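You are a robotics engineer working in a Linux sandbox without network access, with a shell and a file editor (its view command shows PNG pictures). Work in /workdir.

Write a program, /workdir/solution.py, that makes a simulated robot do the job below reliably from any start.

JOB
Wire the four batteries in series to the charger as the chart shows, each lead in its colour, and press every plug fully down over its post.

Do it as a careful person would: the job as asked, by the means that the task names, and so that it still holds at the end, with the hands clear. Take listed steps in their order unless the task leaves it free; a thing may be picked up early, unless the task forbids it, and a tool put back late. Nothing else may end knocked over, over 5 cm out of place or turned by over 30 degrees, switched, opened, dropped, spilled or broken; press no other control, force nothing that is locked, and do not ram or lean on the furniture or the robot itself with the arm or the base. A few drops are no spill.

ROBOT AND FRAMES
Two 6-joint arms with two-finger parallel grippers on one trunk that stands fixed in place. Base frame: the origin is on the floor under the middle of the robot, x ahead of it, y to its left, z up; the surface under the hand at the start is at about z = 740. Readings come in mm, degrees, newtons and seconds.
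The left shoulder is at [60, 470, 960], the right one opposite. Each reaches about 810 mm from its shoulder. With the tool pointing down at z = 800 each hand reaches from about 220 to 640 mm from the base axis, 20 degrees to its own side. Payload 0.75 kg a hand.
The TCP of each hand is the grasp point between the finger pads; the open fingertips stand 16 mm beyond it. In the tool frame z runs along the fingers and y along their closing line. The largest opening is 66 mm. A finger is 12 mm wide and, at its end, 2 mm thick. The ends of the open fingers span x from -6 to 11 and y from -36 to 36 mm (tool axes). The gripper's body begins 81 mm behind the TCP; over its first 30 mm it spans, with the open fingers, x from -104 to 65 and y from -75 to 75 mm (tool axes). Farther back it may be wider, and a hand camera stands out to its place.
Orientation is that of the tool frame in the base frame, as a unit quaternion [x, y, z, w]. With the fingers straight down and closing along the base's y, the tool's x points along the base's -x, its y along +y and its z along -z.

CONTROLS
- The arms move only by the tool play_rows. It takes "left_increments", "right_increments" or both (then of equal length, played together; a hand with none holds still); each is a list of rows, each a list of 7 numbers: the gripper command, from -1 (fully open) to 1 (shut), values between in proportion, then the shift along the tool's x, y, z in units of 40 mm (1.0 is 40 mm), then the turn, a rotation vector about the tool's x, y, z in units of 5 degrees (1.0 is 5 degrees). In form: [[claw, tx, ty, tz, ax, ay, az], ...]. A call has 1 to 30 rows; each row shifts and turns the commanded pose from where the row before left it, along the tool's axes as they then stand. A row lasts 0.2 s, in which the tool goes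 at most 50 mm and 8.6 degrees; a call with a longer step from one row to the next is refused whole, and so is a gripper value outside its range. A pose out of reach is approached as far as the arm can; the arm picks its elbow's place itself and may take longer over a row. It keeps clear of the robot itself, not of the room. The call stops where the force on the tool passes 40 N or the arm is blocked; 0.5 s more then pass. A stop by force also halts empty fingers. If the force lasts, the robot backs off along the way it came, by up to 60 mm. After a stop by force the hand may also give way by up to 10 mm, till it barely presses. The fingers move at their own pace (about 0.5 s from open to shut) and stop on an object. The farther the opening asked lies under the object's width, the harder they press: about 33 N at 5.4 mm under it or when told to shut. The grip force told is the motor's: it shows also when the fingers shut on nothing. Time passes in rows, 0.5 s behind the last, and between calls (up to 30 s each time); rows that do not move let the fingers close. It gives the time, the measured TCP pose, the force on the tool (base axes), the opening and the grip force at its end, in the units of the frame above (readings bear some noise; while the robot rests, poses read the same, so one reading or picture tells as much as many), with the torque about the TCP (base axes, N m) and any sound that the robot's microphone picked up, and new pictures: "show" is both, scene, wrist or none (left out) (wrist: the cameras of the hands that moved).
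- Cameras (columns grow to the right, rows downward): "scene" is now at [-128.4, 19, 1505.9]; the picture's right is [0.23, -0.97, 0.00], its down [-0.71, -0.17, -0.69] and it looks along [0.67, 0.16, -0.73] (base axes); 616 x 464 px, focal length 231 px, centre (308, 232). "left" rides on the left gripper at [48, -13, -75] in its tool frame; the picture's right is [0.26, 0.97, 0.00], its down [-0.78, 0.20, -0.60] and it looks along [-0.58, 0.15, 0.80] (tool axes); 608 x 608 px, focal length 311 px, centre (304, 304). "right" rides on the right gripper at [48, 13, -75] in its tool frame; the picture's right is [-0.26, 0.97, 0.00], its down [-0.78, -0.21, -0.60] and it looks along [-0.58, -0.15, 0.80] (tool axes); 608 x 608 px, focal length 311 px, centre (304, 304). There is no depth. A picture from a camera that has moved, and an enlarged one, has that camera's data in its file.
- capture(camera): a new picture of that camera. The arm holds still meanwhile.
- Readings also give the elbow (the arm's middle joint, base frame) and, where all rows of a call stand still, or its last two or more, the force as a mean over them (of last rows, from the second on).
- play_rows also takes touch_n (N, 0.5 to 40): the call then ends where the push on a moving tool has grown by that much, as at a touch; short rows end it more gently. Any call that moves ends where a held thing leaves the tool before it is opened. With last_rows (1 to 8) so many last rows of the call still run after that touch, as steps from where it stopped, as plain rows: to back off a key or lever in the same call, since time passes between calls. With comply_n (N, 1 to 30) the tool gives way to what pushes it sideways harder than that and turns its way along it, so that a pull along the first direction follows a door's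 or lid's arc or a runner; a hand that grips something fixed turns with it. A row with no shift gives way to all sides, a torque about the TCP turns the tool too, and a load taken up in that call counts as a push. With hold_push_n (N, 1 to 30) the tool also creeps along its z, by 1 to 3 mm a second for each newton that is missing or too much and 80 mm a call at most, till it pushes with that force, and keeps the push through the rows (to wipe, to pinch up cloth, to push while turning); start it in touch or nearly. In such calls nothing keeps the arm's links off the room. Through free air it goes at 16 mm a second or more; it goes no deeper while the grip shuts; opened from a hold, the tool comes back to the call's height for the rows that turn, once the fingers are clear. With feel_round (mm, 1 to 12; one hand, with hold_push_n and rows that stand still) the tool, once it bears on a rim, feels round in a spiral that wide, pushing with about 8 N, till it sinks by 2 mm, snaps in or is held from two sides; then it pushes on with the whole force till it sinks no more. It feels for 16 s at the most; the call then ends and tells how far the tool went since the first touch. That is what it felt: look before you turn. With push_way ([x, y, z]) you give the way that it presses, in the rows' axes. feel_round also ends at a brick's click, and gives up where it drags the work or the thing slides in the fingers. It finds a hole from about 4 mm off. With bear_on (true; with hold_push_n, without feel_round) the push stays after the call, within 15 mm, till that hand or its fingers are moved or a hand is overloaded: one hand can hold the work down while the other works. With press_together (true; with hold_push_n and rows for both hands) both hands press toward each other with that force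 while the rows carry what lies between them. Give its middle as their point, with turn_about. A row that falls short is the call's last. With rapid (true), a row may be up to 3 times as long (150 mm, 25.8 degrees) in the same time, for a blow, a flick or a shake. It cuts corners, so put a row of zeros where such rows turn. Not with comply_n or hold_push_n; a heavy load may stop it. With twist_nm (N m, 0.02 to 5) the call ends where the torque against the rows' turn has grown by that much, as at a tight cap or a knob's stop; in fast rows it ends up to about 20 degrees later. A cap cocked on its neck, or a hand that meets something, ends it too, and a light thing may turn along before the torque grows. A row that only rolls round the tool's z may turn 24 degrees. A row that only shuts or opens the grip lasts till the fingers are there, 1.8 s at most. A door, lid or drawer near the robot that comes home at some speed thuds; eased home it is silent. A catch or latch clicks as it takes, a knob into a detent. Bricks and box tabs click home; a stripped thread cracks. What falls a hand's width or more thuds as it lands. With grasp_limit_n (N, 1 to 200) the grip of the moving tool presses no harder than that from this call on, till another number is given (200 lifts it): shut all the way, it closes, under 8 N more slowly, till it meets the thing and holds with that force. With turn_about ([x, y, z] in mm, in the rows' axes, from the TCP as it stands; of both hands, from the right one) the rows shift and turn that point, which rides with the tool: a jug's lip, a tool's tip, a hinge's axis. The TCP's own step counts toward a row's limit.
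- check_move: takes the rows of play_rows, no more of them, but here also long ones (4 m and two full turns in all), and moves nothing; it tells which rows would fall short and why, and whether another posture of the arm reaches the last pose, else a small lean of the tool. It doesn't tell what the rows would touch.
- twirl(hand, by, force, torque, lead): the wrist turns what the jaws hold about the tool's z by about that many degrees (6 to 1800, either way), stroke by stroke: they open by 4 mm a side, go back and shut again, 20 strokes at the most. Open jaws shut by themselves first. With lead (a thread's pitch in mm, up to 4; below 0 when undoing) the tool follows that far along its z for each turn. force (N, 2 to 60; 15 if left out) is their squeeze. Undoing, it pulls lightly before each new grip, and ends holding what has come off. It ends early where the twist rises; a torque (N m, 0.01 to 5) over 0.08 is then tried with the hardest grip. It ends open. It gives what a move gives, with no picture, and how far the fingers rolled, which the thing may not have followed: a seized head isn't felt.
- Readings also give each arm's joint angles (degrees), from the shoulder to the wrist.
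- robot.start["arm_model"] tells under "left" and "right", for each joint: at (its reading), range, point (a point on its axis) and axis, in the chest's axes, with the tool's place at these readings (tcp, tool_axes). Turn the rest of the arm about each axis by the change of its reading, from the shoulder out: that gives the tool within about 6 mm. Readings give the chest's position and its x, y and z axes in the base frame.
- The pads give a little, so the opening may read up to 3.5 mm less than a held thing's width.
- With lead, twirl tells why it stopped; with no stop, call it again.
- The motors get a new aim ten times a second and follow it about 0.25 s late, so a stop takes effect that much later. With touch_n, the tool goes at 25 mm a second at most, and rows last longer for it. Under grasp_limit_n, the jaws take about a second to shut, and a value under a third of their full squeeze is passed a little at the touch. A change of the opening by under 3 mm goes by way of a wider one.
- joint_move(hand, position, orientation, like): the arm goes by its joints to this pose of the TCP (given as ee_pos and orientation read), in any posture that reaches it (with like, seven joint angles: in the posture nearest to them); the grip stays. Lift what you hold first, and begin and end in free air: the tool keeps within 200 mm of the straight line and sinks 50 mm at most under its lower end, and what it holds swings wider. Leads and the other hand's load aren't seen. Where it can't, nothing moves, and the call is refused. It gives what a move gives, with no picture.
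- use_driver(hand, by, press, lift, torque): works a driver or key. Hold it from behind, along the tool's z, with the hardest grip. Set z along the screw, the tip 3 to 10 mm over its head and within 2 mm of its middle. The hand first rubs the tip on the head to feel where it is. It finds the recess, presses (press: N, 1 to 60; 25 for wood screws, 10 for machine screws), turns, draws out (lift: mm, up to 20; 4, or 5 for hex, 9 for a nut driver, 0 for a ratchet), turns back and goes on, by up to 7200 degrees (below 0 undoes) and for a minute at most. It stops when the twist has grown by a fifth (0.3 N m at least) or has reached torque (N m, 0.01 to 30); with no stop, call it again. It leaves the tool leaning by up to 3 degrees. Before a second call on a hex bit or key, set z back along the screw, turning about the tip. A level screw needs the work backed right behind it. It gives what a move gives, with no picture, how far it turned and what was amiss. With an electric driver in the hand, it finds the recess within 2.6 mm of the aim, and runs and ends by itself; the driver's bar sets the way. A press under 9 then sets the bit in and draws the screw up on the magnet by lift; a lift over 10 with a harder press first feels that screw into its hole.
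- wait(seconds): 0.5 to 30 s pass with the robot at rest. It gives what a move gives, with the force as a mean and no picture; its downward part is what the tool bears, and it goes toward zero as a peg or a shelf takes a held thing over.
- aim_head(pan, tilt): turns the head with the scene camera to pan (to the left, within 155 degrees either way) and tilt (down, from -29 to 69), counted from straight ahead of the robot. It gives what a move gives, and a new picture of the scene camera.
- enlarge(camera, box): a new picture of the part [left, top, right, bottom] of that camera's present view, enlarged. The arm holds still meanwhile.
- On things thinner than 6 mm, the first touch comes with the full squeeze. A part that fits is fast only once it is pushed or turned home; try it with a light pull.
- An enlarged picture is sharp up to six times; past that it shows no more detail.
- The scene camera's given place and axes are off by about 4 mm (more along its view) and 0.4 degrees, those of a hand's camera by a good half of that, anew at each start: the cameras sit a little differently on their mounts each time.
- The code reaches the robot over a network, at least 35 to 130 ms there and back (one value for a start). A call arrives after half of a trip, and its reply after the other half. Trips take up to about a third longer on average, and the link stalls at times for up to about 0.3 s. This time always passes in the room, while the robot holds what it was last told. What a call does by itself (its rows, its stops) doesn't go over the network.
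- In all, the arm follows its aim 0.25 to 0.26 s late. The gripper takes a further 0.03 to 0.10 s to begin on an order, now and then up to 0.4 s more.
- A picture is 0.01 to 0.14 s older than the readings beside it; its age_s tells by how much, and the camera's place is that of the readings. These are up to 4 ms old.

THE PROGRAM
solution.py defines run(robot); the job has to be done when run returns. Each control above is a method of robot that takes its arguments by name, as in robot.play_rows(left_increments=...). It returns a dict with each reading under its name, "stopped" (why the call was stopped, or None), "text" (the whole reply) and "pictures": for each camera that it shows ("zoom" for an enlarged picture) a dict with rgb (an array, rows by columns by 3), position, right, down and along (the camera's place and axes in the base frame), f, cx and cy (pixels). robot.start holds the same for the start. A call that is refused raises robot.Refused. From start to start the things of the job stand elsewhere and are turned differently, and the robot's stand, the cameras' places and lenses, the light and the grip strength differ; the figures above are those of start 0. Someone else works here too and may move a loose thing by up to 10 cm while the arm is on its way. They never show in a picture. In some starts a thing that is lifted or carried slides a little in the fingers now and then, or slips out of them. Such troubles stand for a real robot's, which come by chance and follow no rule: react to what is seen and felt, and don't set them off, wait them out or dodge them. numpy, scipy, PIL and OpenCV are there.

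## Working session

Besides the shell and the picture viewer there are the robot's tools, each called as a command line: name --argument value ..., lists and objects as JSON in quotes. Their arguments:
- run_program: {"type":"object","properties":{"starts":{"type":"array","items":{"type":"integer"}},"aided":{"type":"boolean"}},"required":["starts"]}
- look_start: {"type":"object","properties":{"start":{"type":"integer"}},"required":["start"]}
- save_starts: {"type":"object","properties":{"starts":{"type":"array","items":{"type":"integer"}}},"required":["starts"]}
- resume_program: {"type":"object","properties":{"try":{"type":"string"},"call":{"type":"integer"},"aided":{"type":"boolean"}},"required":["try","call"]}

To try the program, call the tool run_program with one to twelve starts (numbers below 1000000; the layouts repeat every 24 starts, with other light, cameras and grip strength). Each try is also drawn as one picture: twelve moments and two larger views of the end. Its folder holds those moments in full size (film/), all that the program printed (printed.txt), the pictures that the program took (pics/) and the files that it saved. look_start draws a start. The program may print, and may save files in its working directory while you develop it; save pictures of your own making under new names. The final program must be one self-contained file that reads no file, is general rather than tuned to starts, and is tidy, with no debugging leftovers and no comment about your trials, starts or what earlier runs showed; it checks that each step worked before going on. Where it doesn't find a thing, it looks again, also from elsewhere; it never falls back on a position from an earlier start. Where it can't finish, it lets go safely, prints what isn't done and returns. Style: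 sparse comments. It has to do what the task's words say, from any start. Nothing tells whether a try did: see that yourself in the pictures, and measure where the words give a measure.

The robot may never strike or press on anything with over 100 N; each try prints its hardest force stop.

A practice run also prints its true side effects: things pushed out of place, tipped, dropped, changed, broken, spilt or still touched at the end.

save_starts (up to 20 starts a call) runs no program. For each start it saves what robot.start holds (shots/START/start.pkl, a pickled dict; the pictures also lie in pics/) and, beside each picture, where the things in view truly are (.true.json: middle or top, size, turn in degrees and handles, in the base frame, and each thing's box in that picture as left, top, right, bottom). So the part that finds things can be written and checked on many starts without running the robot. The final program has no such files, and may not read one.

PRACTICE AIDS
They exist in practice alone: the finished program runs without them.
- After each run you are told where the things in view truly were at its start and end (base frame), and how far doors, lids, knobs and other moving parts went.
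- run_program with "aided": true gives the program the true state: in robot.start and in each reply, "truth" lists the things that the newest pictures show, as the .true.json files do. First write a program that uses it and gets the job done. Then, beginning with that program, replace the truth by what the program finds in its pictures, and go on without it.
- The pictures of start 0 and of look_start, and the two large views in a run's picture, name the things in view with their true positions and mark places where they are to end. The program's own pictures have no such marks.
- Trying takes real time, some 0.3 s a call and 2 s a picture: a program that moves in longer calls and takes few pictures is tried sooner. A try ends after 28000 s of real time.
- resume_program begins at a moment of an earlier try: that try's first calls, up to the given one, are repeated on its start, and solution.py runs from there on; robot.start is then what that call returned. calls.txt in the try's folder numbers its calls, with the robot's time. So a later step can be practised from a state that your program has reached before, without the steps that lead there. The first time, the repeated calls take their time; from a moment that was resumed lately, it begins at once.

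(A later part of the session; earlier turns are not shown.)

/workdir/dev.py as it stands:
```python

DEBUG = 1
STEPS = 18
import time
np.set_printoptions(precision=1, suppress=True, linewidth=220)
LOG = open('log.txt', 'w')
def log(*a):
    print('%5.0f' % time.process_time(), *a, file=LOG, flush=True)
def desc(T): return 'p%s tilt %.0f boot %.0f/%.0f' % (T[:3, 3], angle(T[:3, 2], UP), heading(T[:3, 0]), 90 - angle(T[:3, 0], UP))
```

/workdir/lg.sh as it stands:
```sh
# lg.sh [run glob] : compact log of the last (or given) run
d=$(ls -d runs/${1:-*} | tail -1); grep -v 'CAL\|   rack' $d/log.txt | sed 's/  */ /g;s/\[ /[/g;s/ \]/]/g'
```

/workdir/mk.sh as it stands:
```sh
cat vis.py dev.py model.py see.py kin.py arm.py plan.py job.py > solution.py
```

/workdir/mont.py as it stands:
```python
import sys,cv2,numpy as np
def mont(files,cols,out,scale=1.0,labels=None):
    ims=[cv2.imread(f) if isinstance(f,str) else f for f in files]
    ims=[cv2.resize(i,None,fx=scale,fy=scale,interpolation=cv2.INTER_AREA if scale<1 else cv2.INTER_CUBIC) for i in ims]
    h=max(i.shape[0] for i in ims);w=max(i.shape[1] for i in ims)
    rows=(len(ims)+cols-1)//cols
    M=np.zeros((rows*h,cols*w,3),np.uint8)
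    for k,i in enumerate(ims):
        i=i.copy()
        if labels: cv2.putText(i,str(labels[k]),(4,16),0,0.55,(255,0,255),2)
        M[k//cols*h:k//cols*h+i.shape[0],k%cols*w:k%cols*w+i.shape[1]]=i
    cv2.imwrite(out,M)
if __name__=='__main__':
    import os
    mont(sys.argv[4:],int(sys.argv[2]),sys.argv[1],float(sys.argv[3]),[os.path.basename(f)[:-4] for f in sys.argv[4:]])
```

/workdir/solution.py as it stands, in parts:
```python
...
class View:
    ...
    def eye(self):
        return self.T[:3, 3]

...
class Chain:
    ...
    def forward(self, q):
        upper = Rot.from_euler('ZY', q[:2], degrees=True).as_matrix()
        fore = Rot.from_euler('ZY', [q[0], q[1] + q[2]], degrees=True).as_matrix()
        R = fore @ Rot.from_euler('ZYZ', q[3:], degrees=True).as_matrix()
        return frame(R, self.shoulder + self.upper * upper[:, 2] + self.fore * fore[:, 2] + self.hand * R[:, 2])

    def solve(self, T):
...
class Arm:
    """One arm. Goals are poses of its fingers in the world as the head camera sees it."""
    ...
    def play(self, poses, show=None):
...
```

```bash
cd /workdir; cat > sm.sh <<'E'
# sm.sh glob : one line per event
for d in runs/$1; do echo "== $d"; grep -E 'PLAN|RETRY|FREE|second|TRAILS|margin|press' $d/log.txt | sed 's/  */ /g;s/\[ /[/g;s/ \]/]/g;s/\.\([] ]\)/\1/g' | cut -c1-${2:-170}; done
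E
sh sm.sh '021*'
```

```text
== runs/021_start26
 13 PLAN right black p[377.9 -244.6 755.4] tilt 2 boot -56/2 -> 4 - boot -100 cost 0.3 grip az 180 tilt 30 [22 44 99 32 50 -131]
 16 press 5.9/8 5.0/14 0.8/16 -5.0/10 -7.2/13 -8.9/19 -8.9/21 -9.0/24 [-3.6 -3.3 24.3]
 19 FREE 4 - D 185 az -97 p[488.3 -328.8 753.8] tilt 78 boot 60/77
 19 PLAN right black p[488.3 -328.8 753.8] tilt 78 boot 60/77 -> charger - boot -140 cost 3.4 grip az -170 tilt 40 [2 51 92 50 49 48]
 21 press 5.6/7 4.5/12 1.4/14 -1.8/14 -5.4/15 -7.0/17 -7.1/22 -7.2/23 -7.4/26 [-15.8 -8.6 26.1]
 22 press -2.0/10 -3.5/15 -6.2/17 -7.9/23 -8.0/27 -8.1/30 [-20 -10.5 29.7]
 33 PLAN right yellow p[370 -179.5 755.3] tilt 1 boot 86/-0 -> 3 - boot -140 cost 2.6 grip az 180 tilt 30 [52 59 68 -23 78 154]
 37 press 8.9/9 7.2/13 6.5/16 5.5/16 4.4/18 0.8/16 -0.5/15 -4.6/16 -5.1/19 -8.0/19 -8.1/22 -8.1/23 -8.1/22 -8.2/28 [-1.8 -1.4 27.9]
 38 press -0.1/9 -1.8/12 -4.0/12 -8.3/11 -9.1/16 -9.4/24 -9.4/26 -9.7/28 -9.7/30 [-17 -15.5 30.5]
 40 press -0.8/8 -2.0/10 -4.4/13 -6.6/16 -6.7/22 -6.8/27 -6.9/31 [-17 -14.8 30.6]
 40 RETRY the yellow plug did not stay on 3 -
 43 FREE 3 - D 143 az -129 p[419.3 -160.4 751.5] tilt 92 boot 12/64
 43 PLAN right yellow p[509.9 -49.8 850] tilt 0 boot -142/0 -> 3 - boot -142 cost 0.0 grip az 180 tilt 30 [45 52 61 -9 38 9]
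 44 press -0.8/6 -2.2/12 -3.7/14 -5.5/15 -8.9/14 -10.7/15 -10.9/21 -11.0/23 -11.0/24 [-12.1 -11.8 24.5]
 45 RETRY the yellow plug did not stay on 3 -
 48 FREE 3 - D 142 az -129 p[420.3 -160.3 751.6] tilt 92 boot 7/63
 48 PLAN right yellow p[509.9 -49.8 850] tilt 0 boot -142/0 -> 3 - boot -142 cost 0.0 grip az 180 tilt 30 [45 52 61 -9 38 9]
 50 press -0.5/7 -1.7/14 -3.0/15 -5.1/16 -7.3/17 -7.4/21 -7.5/24 -7.5/24 [-11.6 -10.5 24.1]
 51 press -0.4/9 -1.2/13 -2.7/15 -4.9/15 -11.4/12 -11.5/19 -11.6/26 -11.7/30 [-14 -13.6 30.1]
 51 RETRY the yellow plug did not stay on 3 -
 54 FREE 3 - D 141 az -128 p[422.7 -160.5 751.1] tilt 90 boot 7/63
 54 PLAN right yellow p[509.9 -49.8 850] tilt 0 boot -142/0 -> 3 - boot -142 cost 0.0 grip az 180 tilt 30 [45 52 61 -9 38 9]
 56 press -0.1/6 -1.0/12 -2.5/15 -4.4/15 -6.3/17 -6.3/21 -6.4/23 -6.4/25 [-12.8 -12.8 25]
 57 press -0.1/3 -0.7/6 -1.1/9 -1.7/11 -2.2/14 -4.4/15 -7.1/16 -7.3/23 -7.4/26 -7.3/30 [-16.6 -13 30.1]
 59 press -0.4/9 -1.5/14 -3.2/17 -6.6/17 -6.7/24 -6.8/29 -6.9/31 [-15.1 -13.2 30.6]
 63 FREE 3 - D 142 az -128 p[422.7 -161.5 751.3] tilt 89 boot 3/66
 63 PLAN right yellow p[509.9 -49.8 850] tilt 0 boot -142/0 -> 3 - boot -142 cost 0.0 grip az 180 tilt 30 [45 52 61 -9 38 9]
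 64 press -0.4/7 -1.7/11 -2.6/14 -4.7/16 -6.8/15 -10.9/10 -11.9/22 -12.0/24 [-9.4 -10.1 24.3]
 64 RETRY the yellow plug did not stay on 3 -
 67 FREE 3 - D 141 az -127 p[424.5 -161.6 751.5] tilt 88 boot 9/67
== runs/021_start29
 12 PLAN right black p[329.2 -379 755.5] tilt 3 boot 91/-2 -> 4 - boot -100 cost 0.3 grip az 180 tilt 30 [38 38 114 -33 52 156]
 14 RETRY the rack is not in sight
 16 PLAN right black p[356.9 -385 752.5] tilt 96 boot 52/20 -> 4 - boot -130 cost 5.7 grip az -110 tilt 55 [-0 52 92 23 73 23]
 19 press 4.4/7 3.3/12 2.2/19 1.9/20 1.5/22 1.0/22 0.7/25 [-19.8 -10.2 25.1]
 21 press -0.7/10 -1.5/17 -2.4/21 -3.3/23 -3.9/25 [-24.1 -10.4 24.8]
 25 FREE charger - D 167 az 150 p[410.4 -164.5 751.4] tilt 92 boot -1/26
 25 PLAN right black p[410.4 -164.5 751.4] tilt 92 boot -1/26 -> 4 - boot -110 cost 7.1 grip az 110 tilt 60 [53 69 50 -23 86 -26]
 28 press 6.3/8 1.8/11 -0.5/15 -0.9/17 -1.1/21 -1.2/24 [-17 -12.1 24.4]
 40 PLAN right yellow p[311.3 -274.1 755.3] tilt 2 boot 95/-1 -> 3 - boot -140 cost 1.9 grip az 180 tilt 30 [52 44 100 -25 61 157]
 44 press 6.8/8 6.1/14 5.2/19 5.0/21 4.7/21 4.8/23 4.1/22 2.7/21 2.0/23 0.2/21 -0.6/21 -1.4/23 -2.6/23 -3.7/24 -5.6/24 [-10.6 -9.4 24.1]
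 47 FREE 3 - D 181 az -136 p[383.3 -187.5 751.3] tilt 89 boot -3/75
 47 second 11.5 stand 20.8
 47 PLAN right yellow p[383.3 -187.5 751.3] tilt 89 boot -3/75 -> 4 + boot -180 cost 11.5 grip az 20 tilt -35 [23 48 115 111 46 -164]
 50 press 8.9/13 8.3/17 7.1/21 6.6/23 6.4/22 5.9/23 4.9/25 [-22.6 -12.6 24.9]
 51 press -0.3/11 -0.9/17 -1.5/22 -2.8/20 -5.1/21 -6.8/21 -8.4/23 -9.0/24 -9.2/27 [-22.7 -14.4 26.8]
 62 PLAN right yellow p[381.3 135.5 755.4] tilt 2 boot -74/0 -> 2 - boot -130 cost 5.9 grip az 150 tilt 40 [60 72 45 21 25 -31]
 67 press 9.8/3 9.7/8 8.6/8 7.6/11 6.3/12 5.6/15 5.0/18 4.3/20 4.2/21 4.1/21 4.0/23 3.6/22 2.8/20 2.3/20 2.1/20 1.6/22 [-10.3 -13.5 21.7]
 69 FREE 2 - D 166 az -127 p[414.8 -100.1 751.5] tilt 92 boot 31/23
 70 second 11.8 stand 11.3
 70 PLAN right yellow p[414.8 -100.1 751.5] tilt 92 boot 31/23 -> [368 -50.9 758.9] boot 30 cost 11.3 grip az 110 tilt 55 [61 74 42 -34 84 -47]
 70 second inf stand inf
 70 PLAN right yellow p[513.5 33.1 850] tilt 0 boot -132/0 -> 2 - boot -130 cost 3.9 grip az 180 tilt 35 [48 64 42 -1 40 3]
 71 second inf stand inf
 72 margin -4.454323825175398 [47 12 116 173 19 -174]
 72 RETRY the right arm cannot go that way
 74 FREE 2 - D 84 az -128 p[462.1 -32.9 751.2] tilt 91 boot -49/64
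 74 PLAN right yellow p[513.5 33.1 850] tilt 0 boot -132/0 -> 2 - boot -132 cost 0.1 grip az 180 tilt 35 [49 63 41 -1 41 3]
 75 press -0.7/7 -2.6/10 -4.0/14 -4.9/16 -5.6/17 -6.8/18 -7.3/20 -8.7/15 -9.4/16 -10.5/18 -10.6/19 -10.6/21 -10.6/23 -10.8/23 -10.8/24 -10.5/24 [-10.9 -13.4 24.2]
 76 RETRY the yellow plug did not stay on 2 -
 85 PLAN left yellow p[338.2 258.6 755.3] tilt 2 boot -76/-0 -> 2 - boot -150 cost 7.2 grip az 150 tilt 40 [-55 49 95 32 67 -153]
 88 press 5.8/7 4.2/12 3.2/18 2.7/20 1.8/22 0.8/21 -0.5/21 -1.0/22 -1.9/24 -2.4/23 -3.7/23 -4.5/25 [-15.6 16.6 24.9]
 90 FREE 2 - D 185 az -160 p[339.8 -29.2 752.2] tilt 95 boot -43/85
 90 second inf stand inf
 90 PLAN right yellow p[513.5 33.1 850] tilt 0 boot -150/0 -> 2 - boot -130 cost 3.9 grip az 180 tilt 40 [53 62 45 -24 38 39]
 91 second inf stand inf
 94 press 6.3/5 4.8/10 3.7/14 3.2/18 2.9/20 2.0/21 1.5/23 1.1/24 [-18.1 -19.9 23.5]
 95 press -0.1/8 -0.4/13 -1.0/17 -3.4/18 -5.8/19 -7.4/19 -9.4/20 -9.5/26 [-16.9 -20.4 25.8]
 97 FREE 2 - D 176 az -138 p[383 -85.4 752.6] tilt 84 boot -83/-44
 98 second 13.1 stand 14.5
 98 PLAN right yellow p[383 -85.4 752.6] tilt 84 boot -83/-44 -> [405.5 -95.5 757.4] boot 70 cost 14.5 grip az -60 tilt 45 [59 47 103 -111 20 -20]
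 98 PLAN right yellow p[383 -85.4 752.2] tilt 85 boot 97/61 -> 3 + boot -140 cost 7.6 grip az -30 tilt -35 [64 53 99 -107 36 148]
 99 second inf stand inf
 99 PLAN right yellow p[513.5 33.1 850] tilt 0 boot -131/0 -> 2 - boot -130 cost 3.9 grip az 180 tilt 40 [48 61 47 1 32 0]
 99 second inf stand inf
 101 margin 0.9936831051496029 [48 69 21 3 62 -6]
 101 margin 0.13153327990125946 [48 71 19 3 63 -6]
 102 margin 0.04998961110768505 [47 71 18 5 63 -10]
 103 margin -0.1528129347599588 [47 72 18 4 64 -9]
 103 press 9.7/10 8.3/13 6.3/17 5.8/16 5.0/18 4.7/19 4.5/20 3.6/19 2.9/20 2.5/20 1.0/19 -0.3/17 -1.2/19 -2.5/20 -5.8/19 -6.3/20 [2 3.4 19.9]
 105 FREE 2 - D 147 az -142 p[398.2 -57.8 751.2] tilt 91 boot -109/69
 105 second inf stand inf
 105 PLAN right yellow p[513.5 33.1 850] tilt 0 boot -129/0 -> 2 - boot -130 cost 3.9 grip az 180 tilt 35 [48 63 41 2 41 -2]
 106 second inf stand inf
 107 margin -4.044410133822718 [50 12 118 -169 22 172]
 107 RETRY the right arm cannot go that way
== runs/021_start38
 12 PLAN right black p[492.8 -383.1 755.9] tilt 5 boot 96/-3 -> 4 - boot -100 cost 0.4 grip az 180 tilt 30 [26 52 84 -37 58 137]
 15 press 6.5/9 5.7/14 5.1/20 4.6/20 3.9/22 3.4/24 [-10.4 -9.4 24.3]
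 16 press -0.1/11 -4.6/12 -4.9/18 -5.7/23 -7.4/27 -7.5/29 [-13.4 -11.9 29.1]
 19 FREE 4 - D 176 az -110 p[461.7 -317 753.1] tilt 82 boot 95/13
 19 second 11.3 stand 8.6
 19 PLAN right black p[461.7 -317 753.1] tilt 82 boot 95/13 -> [463.6 -309.4 758.1] boot 70 cost 8.6 grip az 110 tilt 50 [30 37 118 -96 17 -65]
 20 second 25.1 stand 15.6
 24 FREE 4 - D 168 az -118 p[441.8 -300 758.1] tilt 22 boot 44/10
 24 PLAN right black p[441.8 -300 758.1] tilt 22 boot 44/10 -> charger - boot 150 cost 3.0 grip az -80 tilt 30 [48 46 109 -79 52 157]
 30 press 5.6/7 4.0/13 3.3/17 2.9/21 2.7/24 [-15.6 -7 24.2]
 32 press -0.2/13 -0.7/18 -1.7/22 -2.4/26 -2.6/27 -2.8/28 [-25.5 -12.1 28.2]
 43 PLAN right yellow p[332.9 -45.2 755.3] tilt 2 boot -72/1 -> 3 - boot -160 cost 3.2 grip az 180 tilt 30 [48 49 87 47 35 -95]
 46 press 8.7/10 7.1/14 6.0/16 5.2/16 4.6/17 3.9/19 3.0/19 2.5/20 0.1/18 -1.5/19 -6.3/17 -6.7/20 -7.3/22 -8.3/21 -9.1/22 -9.2/25 [-3.2 -4.1 24.9]
 46 RETRY the right arm stopped: out of reach
 46 TRAILS [-9.7 -5.6 -8.2] [9 8.9 -3.1]
 47 TRAILS [-14.8 -5.4 -9.6] [-5.5 2 -2.9]
 49 FREE 3 - D 138 az -170 p[385.4 -80.2 752.9] tilt 82 boot -31/82
 49 PLAN right yellow p[521.1 -56.5 850] tilt 0 boot -161/0 -> 3 - boot -161 cost 0.0 grip az 180 tilt 30 [47 52 59 -19 43 41]
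 49 TRAILS [-13 -0.7 -8.7] [-6 -7.1 1.1]
 50 TRAILS [-12.7 -0.4 -9.8] [-7.3 -6.6 2.3]
 50 TRAILS [-10.9 0.3 -9.9] [-8.9 -7.4 2.6]
 51 TRAILS [-9.1 -0.4 -10.1] [-9.5 -8.1 2.7]
 51 press 0.1/11 -0.1/17 -0.2/21 -0.2/22 -0.3/24 [-19.1 -14.7 24.4]
 53 press -1.2/4 -2.2/12 -3.4/16 -4.9/19 -7.0/19 -8.8/21 -8.9/24 -9.0/27 [-17.7 -16.3 27.2]
 53 RETRY the yellow plug did not stay on 3 -
 54 TRAILS [-11.7 -13.1 -18.2] [7.4 9 -2.8]
 56 FREE 3 - D 136 az -171 p[386.6 -77.3 752.9] tilt 82 boot 48/60
 56 PLAN right yellow p[521.1 -56.5 850] tilt 0 boot -161/0 -> 3 - boot -161 cost 0.0 grip az 180 tilt 30 [47 52 59 -19 43 41]
 56 TRAILS [-7.3 -7.2 -16.6] [1.3 1.7 2.7]
 58 TRAILS [-6.9 -5.3 -10] [1.9 3.8 11.9]
 59 press -0.3/9 -1.3/14 -2.8/17 -3.4/19 -4.7/18 -5.6/19 -6.0/21 -6.1/25 [-13.1 -10.6 24.7]
 59 RETRY the yellow plug did not stay on 3 -
 59 TRAILS [-5.1 -6.8 -10] [9.4 9.9 -3.7]
 62 FREE 3 - D 136 az -172 p[387 -76.4 753.1] tilt 98 boot 37/71
 62 PLAN right yellow p[521.1 -56.5 850] tilt 0 boot -161/0 -> 3 - boot -161 cost 0.0 grip az 180 tilt 30 [47 52 59 -19 43 41]
 62 TRAILS [-5.6 -5.2 -12] [1.6 1.4 4.2]
 64 press -0.5/8 -1.4/14 -2.2/17 -3.5/18 -4.8/18 -5.9/18 -6.0/22 -6.1/25 [-14.1 -11.5 25.2]
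 65 RETRY the yellow plug did not stay on 3 -
 67 FREE 3 - D 138 az -173 p[384.2 -74.1 758.3] tilt 26 boot 6/-10
```

```bash
cd /workdir && sh lg.sh '021_start26' | sed -n '4,75p' | grep -v 'survey\|near\|width'| cut -c1-150; ls runs/021_start26/pics | grep png | tr '\n' ' ' | sed 's/.png//g;s/_right/r/g;s/_zoom/z/g' | cut -c1-500
```

```text
 13 PLAN right black p[377.9 -244.6 755.4] tilt 2 boot -56/2 -> 4 - boot -100 cost 0.3 grip az 180 tilt 30 [22. 44. 99. 32. 50. -131.]
 13 inspect 0.78 p[378.1 -239.3 751.7] tilt 2 boot -53/1 off [0.2 5.3 -3.7]
 14 held [3.5 0. 7.7] [-24.1 0.3 -52.] 55/75
 14 held [3.7 0.2 7.5] [-22.7 0.2 -52.6] 54/76
 14 foot [-32.2 -188. 158.3] lean [0.3 -1.9] F [10.9 0.8 1.2]
 14 held [3.7 0.2 7.6] [-22.9 -0.1 -52.5] 60/76
 14 foot [3.2 0.5 29.8] lean [0.2 0.4] F [-9.8 -5.9 -0.2]
 14 held [3.7 0.1 7.5] [-23.8 -0.2 -52.1] 52/75
 14 foot [0.7 0.7 21.1] lean [-0.2 1.3] F [12.4 7.3 -3.2]
 15 held [3.6 0.2 7.6] [-23.9 0.3 -52.1] 54/74
 15 foot [-1.5 2.8 19.9] lean [-0.5 0.] F [10.7 6.6 -2.7]
 15 held [3.6 0.1 7.6] [-23.8 -0.4 -52.1] 59/76
 15 foot [-0.9 -0.7 27.4] lean [1. -0.2] F [1.1 1.2 -5.2]
 15 held [3.6 0.2 7.6] [-23.9 0.4 -52.1] 54/74
 15 foot [-1.1 -0.1 22.7] lean [-1. 0.5] F [12. 7.1 -2.1]
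 15 held [3.6 0.3 7.6] [-23.9 1.1 -52.1] 53/73
 16 foot [-0.9 2.1 19.5] lean [-0.7 0.2] F [-9.8 -5.1 -0.4]
 16 held [3.6 0.1 7.8] [-22.3 1.7 -52.7] 44/75
 16 foot [0.2 1.2 9.3] lean [-0.2 -0.1] F [1.3 0.8 4.7]
 16 press 5.9/8 5.0/14 0.8/16 -5.0/10 -7.2/13 -8.9/19 -8.9/21 -9.0/24 [-3.6 -3.3 24.3]
 16 proud 4 - 0.0 [-3.2 -8.3 5.7] [56.5 125.] core 1.00
 17 proud 4 - 1.4 [0.9 0.2 0.7] [23.4 41.] core 0.99
 19 FREE 4 - D 185 az -97 p[488.3 -328.8 753.8] tilt 78 boot 60/77
 19 PLAN right black p[488.3 -328.8 753.8] tilt 78 boot 60/77 -> charger - boot -140 cost 3.4 grip az -170 tilt 40 [2. 51. 92. 50. 49. 48.]
 19 inspect 0.77 p[490.5 -330.3 752.4] tilt 77 boot 34/67 off [2.2 -1.5 -1.4]
 19 held [0.2 -0.2 7.3] [-37.3 -1.6 -43.4] 58/74
 19 held [0.3 -0.2 7.4] [-36.8 -2. -43.9] 53/76
 19 foot [5.1 -5.7 69.3] lean [-0.6 -0.1] F [10. 3. -1.8]
 20 held [0.4 -0.2 7.2] [-37.2 -2. -43.5] 50/75
 20 foot [-0.6 -1.4 32.] lean [-0.2 0.3] F [1.4 0.6 3.8]
 20 held [0.4 -0.3 7.3] [-36.5 -1.8 -44.1] 54/76
 20 foot [-0.9 0.3 24.1] lean [-0.3 -0.4] F [-1.8 -0.3 3.9]
 20 held [0.4 -0.3 7.4] [-36.2 -1.7 -44.4] 51/74
 20 foot [0.6 -0.4 18.3] lean [-0.6 -0.4] F [-4.8 -2.3 2.2]
 20 held [0.4 -0.3 7.5] [-35.5 -1.5 -44.9] 42/74
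 21 foot [0.9 0.6 9.6] lean [-0.2 -0.4] F [-5.2 -1.5 3.4]
 21 press 5.6/7 4.5/12 1.4/14 -1.8/14 -5.4/15 -7.0/17 -7.1/22 -7.2/23 -7.4/26 [-15.8 -8.6 26.1]
 21 proud charger - 3.5 [1.2 1.3 2.9] [78.8 122.] core 1.00
 22 press -2.0/10 -3.5/15 -6.2/17 -7.9/23 -8.0/27 -8.1/30 [-20. -10.5 29.7]
 23 proud charger - -1.4 [2.3 2.3 -2.2] [62.6 114.] core 1.00
 23 proud 4 - 1.5 [0.9 -0.2 0.7] [24.8 41.] core 0.99
 23 proud charger - -1.3 [-0.4 0.2 -1.] [17.9 38.] core 1.00
 33 PLAN right yellow p[370. -179.5 755.3] tilt 1 boot 86/-0 -> 3 - boot -140 cost 2.6 grip az 180 tilt 30 [52. 59. 68. -23. 78. 154.]
 33 inspect 0.81 p[370. -181.9 751.4] tilt 1 boot 87/1 off [0. -2.5 -3.9]
 35 held [1.9 0.1 8.6] [-24.6 0.4 -51.8] 57/71
 35 held [2.6 0.3 8.1] [-18.5 0.5 -54.2] 53/72
 36 foot [-140.2 -121.1 159.6] lean [-6.2 -4.6] F [5.7 6.5 1.6]
 36 held [2.7 0.2 7.8] [-18.5 0.2 -54.2] 55/72
 36 foot [2.6 -1.9 31.6] lean [0.5 -0.3] F [-10.9 -10.5 -0.6]
 36 held [2.9 0.2 7.4] [-18.3 0.2 -54.3] 60/72
 36 foot [0. -1.2 22.3] lean [0. 0.2] F [2. 1.4 2.5]
 36 held [3.1 0.3 7.1] [-17.2 0.4 -54.7] 55/73
 37 foot [0.1 -1.2 15.2] lean [-0.9 -0.5] F [2. 1.4 3.8]
 37 held [3.1 0.2 7.3] [-19. -0.3 -54.] 52/73
 37 foot [-0.4 -0.2 9.9] lean [1.9 1.2] F [-8.3 -8.2 5.3]
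 37 press 8.9/9 7.2/13 6.5/16 5.5/16 4.4/18 0.8/16 -0.5/15 -4.6/16 -5.1/19 -8.0/19 -8.1/22 -8.1/23 -8.1/22 -8.2/28 [-1.8 -1.4 27.9]
000_left 000r 000_scene 001_scene 005z 006z 007z 011r 014r 016r 020r 023r 027r 029r 032r 034r 036r 039r 041r 054r 059z 060z 061z 064r 066r 068r 072r 076r 078r 081r 083r 085r 099r 102r 104r 106r 108r 120r 125z 126z 127z 131r 133r 135r 139r 143r 146r 148r 151r 153r 171r 173r 176r 190r 192r 194r 206r 211z 212z 213z 215r 217r 219r 233r 238z 239z 240z 242r 244r 246r 248r 261r 263r 265r 278r 283z 284z 285z 287r 289r 291r 293r 306r 308r 310r 312r 327r 329r 331r 333r 345r 347r 349r 354z 355z 356z 359r 3
```

```bash
cd /workdir && cat > pk.py <<'E'
# pk.py run cols scale ids... : montage of chosen pictures (wrist ones turned upright)
import sys,glob
from mont import *
d=glob.glob('runs/'+sys.argv[1])[-1];fs=[glob.glob(d+'/pics/%03d_*.png'%int(i))[0] for i in sys.argv[4:]]
ims=[cv2.imread(f) for f in fs]
mont([cv2.rotate(i,cv2.ROTATE_180)[170:560,90:520] if i.shape[0]==608 else i for i in ims],int(sys.argv[2]),'viz/a.png',float(sys.argv[3]),sys.argv[4:])
E
python3 pk.py 021_start26 4 0.85 41 54 85 99 153 171 176 190 194 206 219 233; sh lg.sh '021_start26' | sed -n '76,100p' | grep 'proud\|press'
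```

```text
 38 proud 3 - 4.0 [4. 4.3 -0.6] [27. 107.] core 0.92
 38 press -0.1/9 -1.8/12 -4.0/12 -8.3/11 -9.1/16 -9.4/24 -9.4/26 -9.7/28 -9.7/30 [-17. -15.5 30.5]
 39 proud 3 - 4.5 [5.8 4.5 1.1] [25.9 109.] core 0.56
 40 press -0.8/8 -2.0/10 -4.4/13 -6.6/16 -6.7/22 -6.8/27 -6.9/31 [-17. -14.8 30.6]
 40 proud 4 - 1.5 [0.9 -0.2 0.7] [24.7 41.] core 0.99
 40 proud charger - -1.3 [-0.4 0.2 -1.] [17.9 38.] core 1.00
 40 proud 3 - -0.3 [0.1 2.9 -0.2] [5.3 38.] core 0.73
 44 press -0.8/6 -2.2/12 -3.7/14 -5.5/15 -8.9/14 -10.7/15 -10.9/21 -11.0/23 -11.0/24 [-12.1 -11.8 24.5]
 45 proud 4 - 1.5 [0.9 -0.2 0.7] [24.8 41.] core 0.99
 45 proud charger - -1.3 [-0.4 0.3 -1.] [17.9 38.] core 1.00
 45 proud 3 - -1.7 [-0.7 1.8 -1.] [5.4 38.] core 0.72
```

View /workdir/viz/a.png

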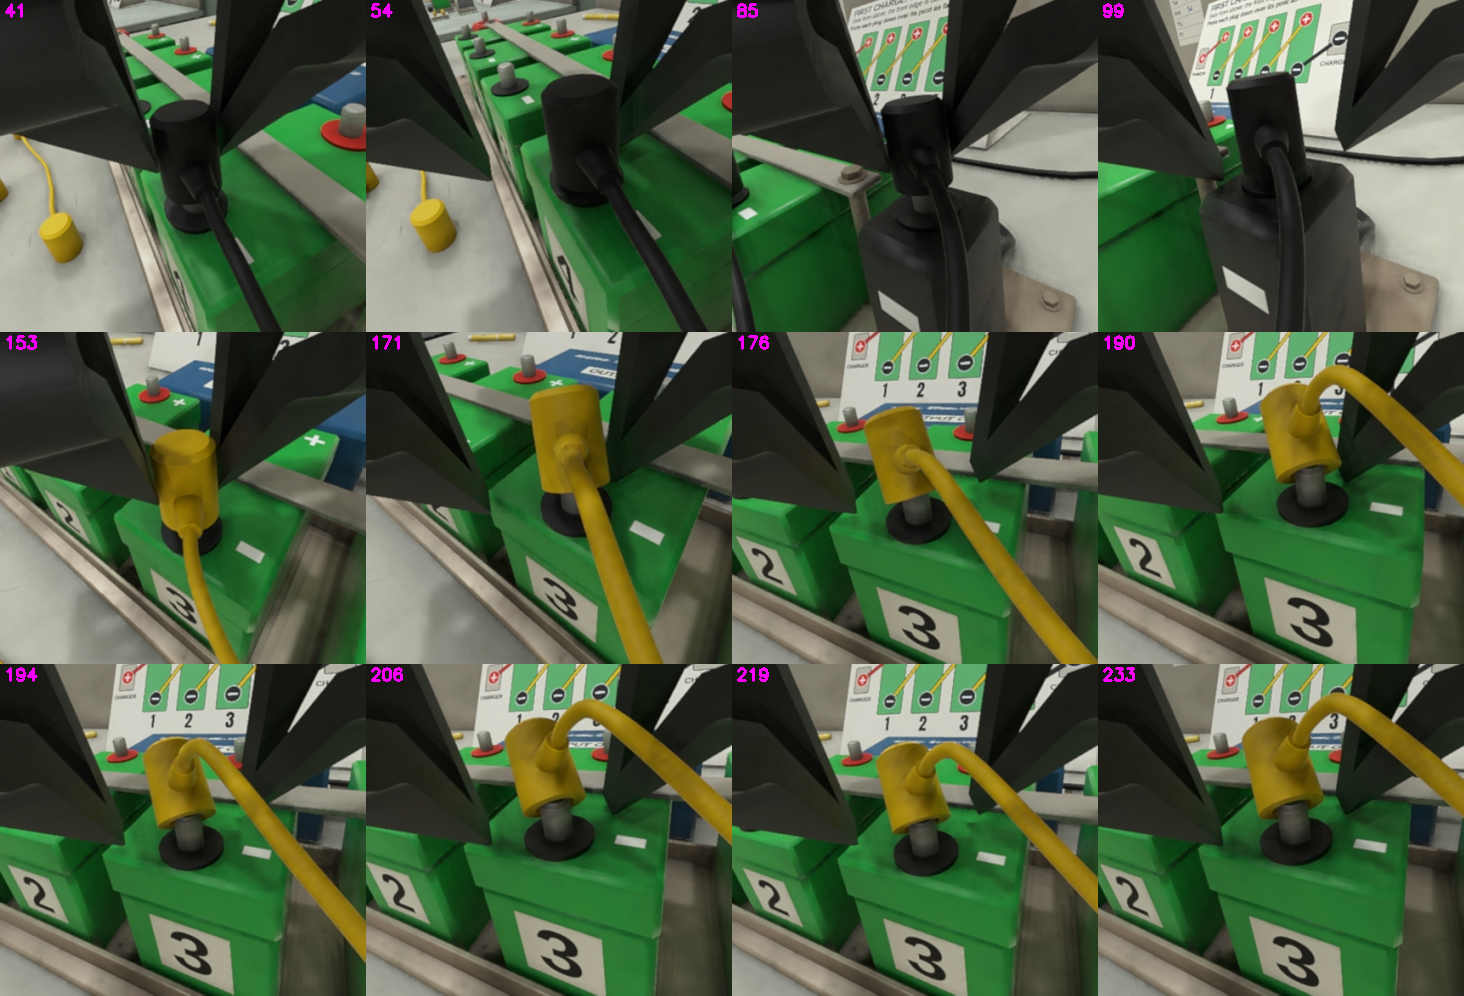

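```bash
cd /workdir && cat > exp3.py <<'E'

def jac(chain, q):
    T = chain.forward(q); J = []
    for d in np.eye(6) * 0.01:
        S = chain.forward(q + d)
        J.append(np.append((S[:3, 3] - T[:3, 3]) / 1000, Rot.from_matrix(S[:3, :3] @ T[:3, :3].T).as_rotvec()) / np.radians(0.01))
    return np.array(J).T

def run(robot):
    rng = np.random.default_rng(0)
    for side in ('right', 'left'):
        arm = Arm(robot, side); q0 = arm.chain.solve(arm.reading); q0[0] *= 0.5; rows = []
        for i in range(14):
            q = q0 + rng.uniform(-4, 4, 6)
            arm.play([arm.chain.forward(q)] * 3)
            r = arm.chain.solve(arm.reading)
            tau = jac(arm.chain, r).T @ np.append(arm.reply[side + '_mean force'], arm.reply[side + '_wrist_torque'])
            rows.append([*(q - r), *tau]); log('K', side, np.round(rows[-1], 2).tolist())
        rows = np.array(rows)
        for j in range(6):
            k, b = np.polyfit(rows[:, j], rows[:, 6 + j], 1)
            print(side, j, 'Nm/deg %.3f bias %.2f' % (-k, b), 'rms %.2f' % np.std(rows[:, 6 + j] - k * rows[:, j]), 'dq %.2f..%.2f' % (rows[:, j].min(), rows[:, j].max()))
E
sh mk.sh; cat exp3.py >> solution.py
```

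```text
(no output)
```

run_program --starts '[26]'

```text
start 26: the program ran to its end; ended at 38 s after 28 calls; force stops 0; side effects: none; picture: runs/022_start26/film.png
truly, at the start (base frame, mm): red lead middle [447.0, 259.0, 746.0]; red plug middle [448.0, 365.0, 755.0], turned -93.0 degrees; red plug middle [437.0, 154.0, 755.0], turned 87.0 degrees; yellow lead middle [318.0, 140.0, 746.0]; yellow plug middle [334.0, 244.0, 755.0], turned -96.0 degrees; yellow plug middle [310.0, 35.0, 755.0], turned 84.0 degrees; yellow lead middle [419.0, 45.0, 746.0]; yellow plug middle [392.0, 147.0, 755.0], turned -77.0 degrees; yellow plug middle [438.0, -59.0, 755.0], turned 103.0 degrees; yellow lead middle [370.0, -77.0, 746.0]; yellow plug middle [376.0, 28.0, 755.0], turned -91.0 degrees; yellow plug middle [374.0, -183.0, 755.0], turned 89.0 degrees; black lead middle [449.0, -339.0, 746.0]; black plug middle [384.0, -256.0, 755.0], turned -55.0 degrees; black plug middle [506.0, -428.0, 755.0], turned 125.0 degrees
truly, at the end (base frame, mm): red lead middle [447.0, 259.0, 746.0]; red plug middle [448.0, 365.0, 755.0], turned -93.0 degrees; red plug middle [437.0, 154.0, 755.0], turned 87.0 degrees; yellow lead middle [318.0, 140.0, 746.0]; yellow plug middle [334.0, 244.0, 755.0], turned -96.0 degrees; yellow plug middle [310.0, 35.0, 755.0], turned 84.0 degrees; yellow lead middle [419.0, 45.0, 746.0]; yellow plug middle [392.0, 147.0, 755.0], turned -77.0 degrees; yellow plug middle [438.0, -59.0, 755.0], turned 103.0 degrees; yellow lead middle [370.0, -77.0, 746.0]; yellow plug middle [376.0, 28.0, 755.0], turned -91.0 degrees; yellow plug middle [374.0, -183.0, 755.0], turned 89.0 degrees; black lead middle [449.0,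 -339.0, 746.0]; black plug middle [384.0, -256.0, 755.0], turned -55.0 degrees; black plug middle [506.0, -428.0, 755.0], turned 125.0 degrees
right 0 Nm/deg 0.066 bias -0.06 rms 0.09 dq -0.07..0.61
right 1 Nm/deg 1.240 bias 0.09 rms 0.81 dq -0.84..0.53
right 2 Nm/deg 3.141 bias -0.90 rms 0.87 dq -1.04..0.60
right 3 Nm/deg 0.351 bias -0.18 rms 0.07 dq -0.71..-0.02
right 4 Nm/deg 0.156 bias -0.12 rms 0.98 dq -0.51..0.34
right 5 Nm/deg 0.063 bias 0.01 rms 0.03 dq -0.32..0.41
left 0 Nm/deg 0.064 bias 0.04 rms 0.15 dq -0.44..0.02
left 1 Nm/deg -0.073 bias 0.24 rms 0.85 dq -1.15..0.47
left 2 Nm/deg 5.862 bias -0.53 rms 1.68 dq -0.71..0.50
left 3 Nm/deg 0.343 bias 0.19 rms 0.04 dq 0.20..0.85
left 4 Nm/deg 2.788 bias -0.53 rms 1.86 dq -0.38..0.39
left 5 Nm/deg -0.026 bias 0.01 rms 0.02 dq -0.52..0.08
```

```bash
cd /workdir && ls && cat mk.sh && wc -l vis.py dev.py model.py see.py kin.py arm.py plan.py job.py
```

```text
arm.py
arm_v1.py
ba.pkl
ba.py
ba2.py
ba3.pkl
ba3.py
base.py
dbg.py
dev.py
exp.py
exp2.py
exp3.py
job.py
job_v1.py
kin.py
last.py
lay.py
lg.sh
lib.py
log.txt
mk.sh
model.py
mont.py
pics
pk.py
plan.py
plan_v1.py
probe.py
runs
see.py
shots
sm.sh
solution.py
start0
survey.py
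t1.py
t2.py
t3.py
t4.py
t5.py
t6.py
t7.py
t8.py
t9.py
u.py
vis.py
viz
cat vis.py dev.py model.py see.py kin.py arm.py plan.py job.py > solution.py
  283 vis.py
    9 dev.py
   65 model.py
  223 see.py
   38 kin.py
  210 arm.py
  237 plan.py
  357 job.py
 1422 total
```

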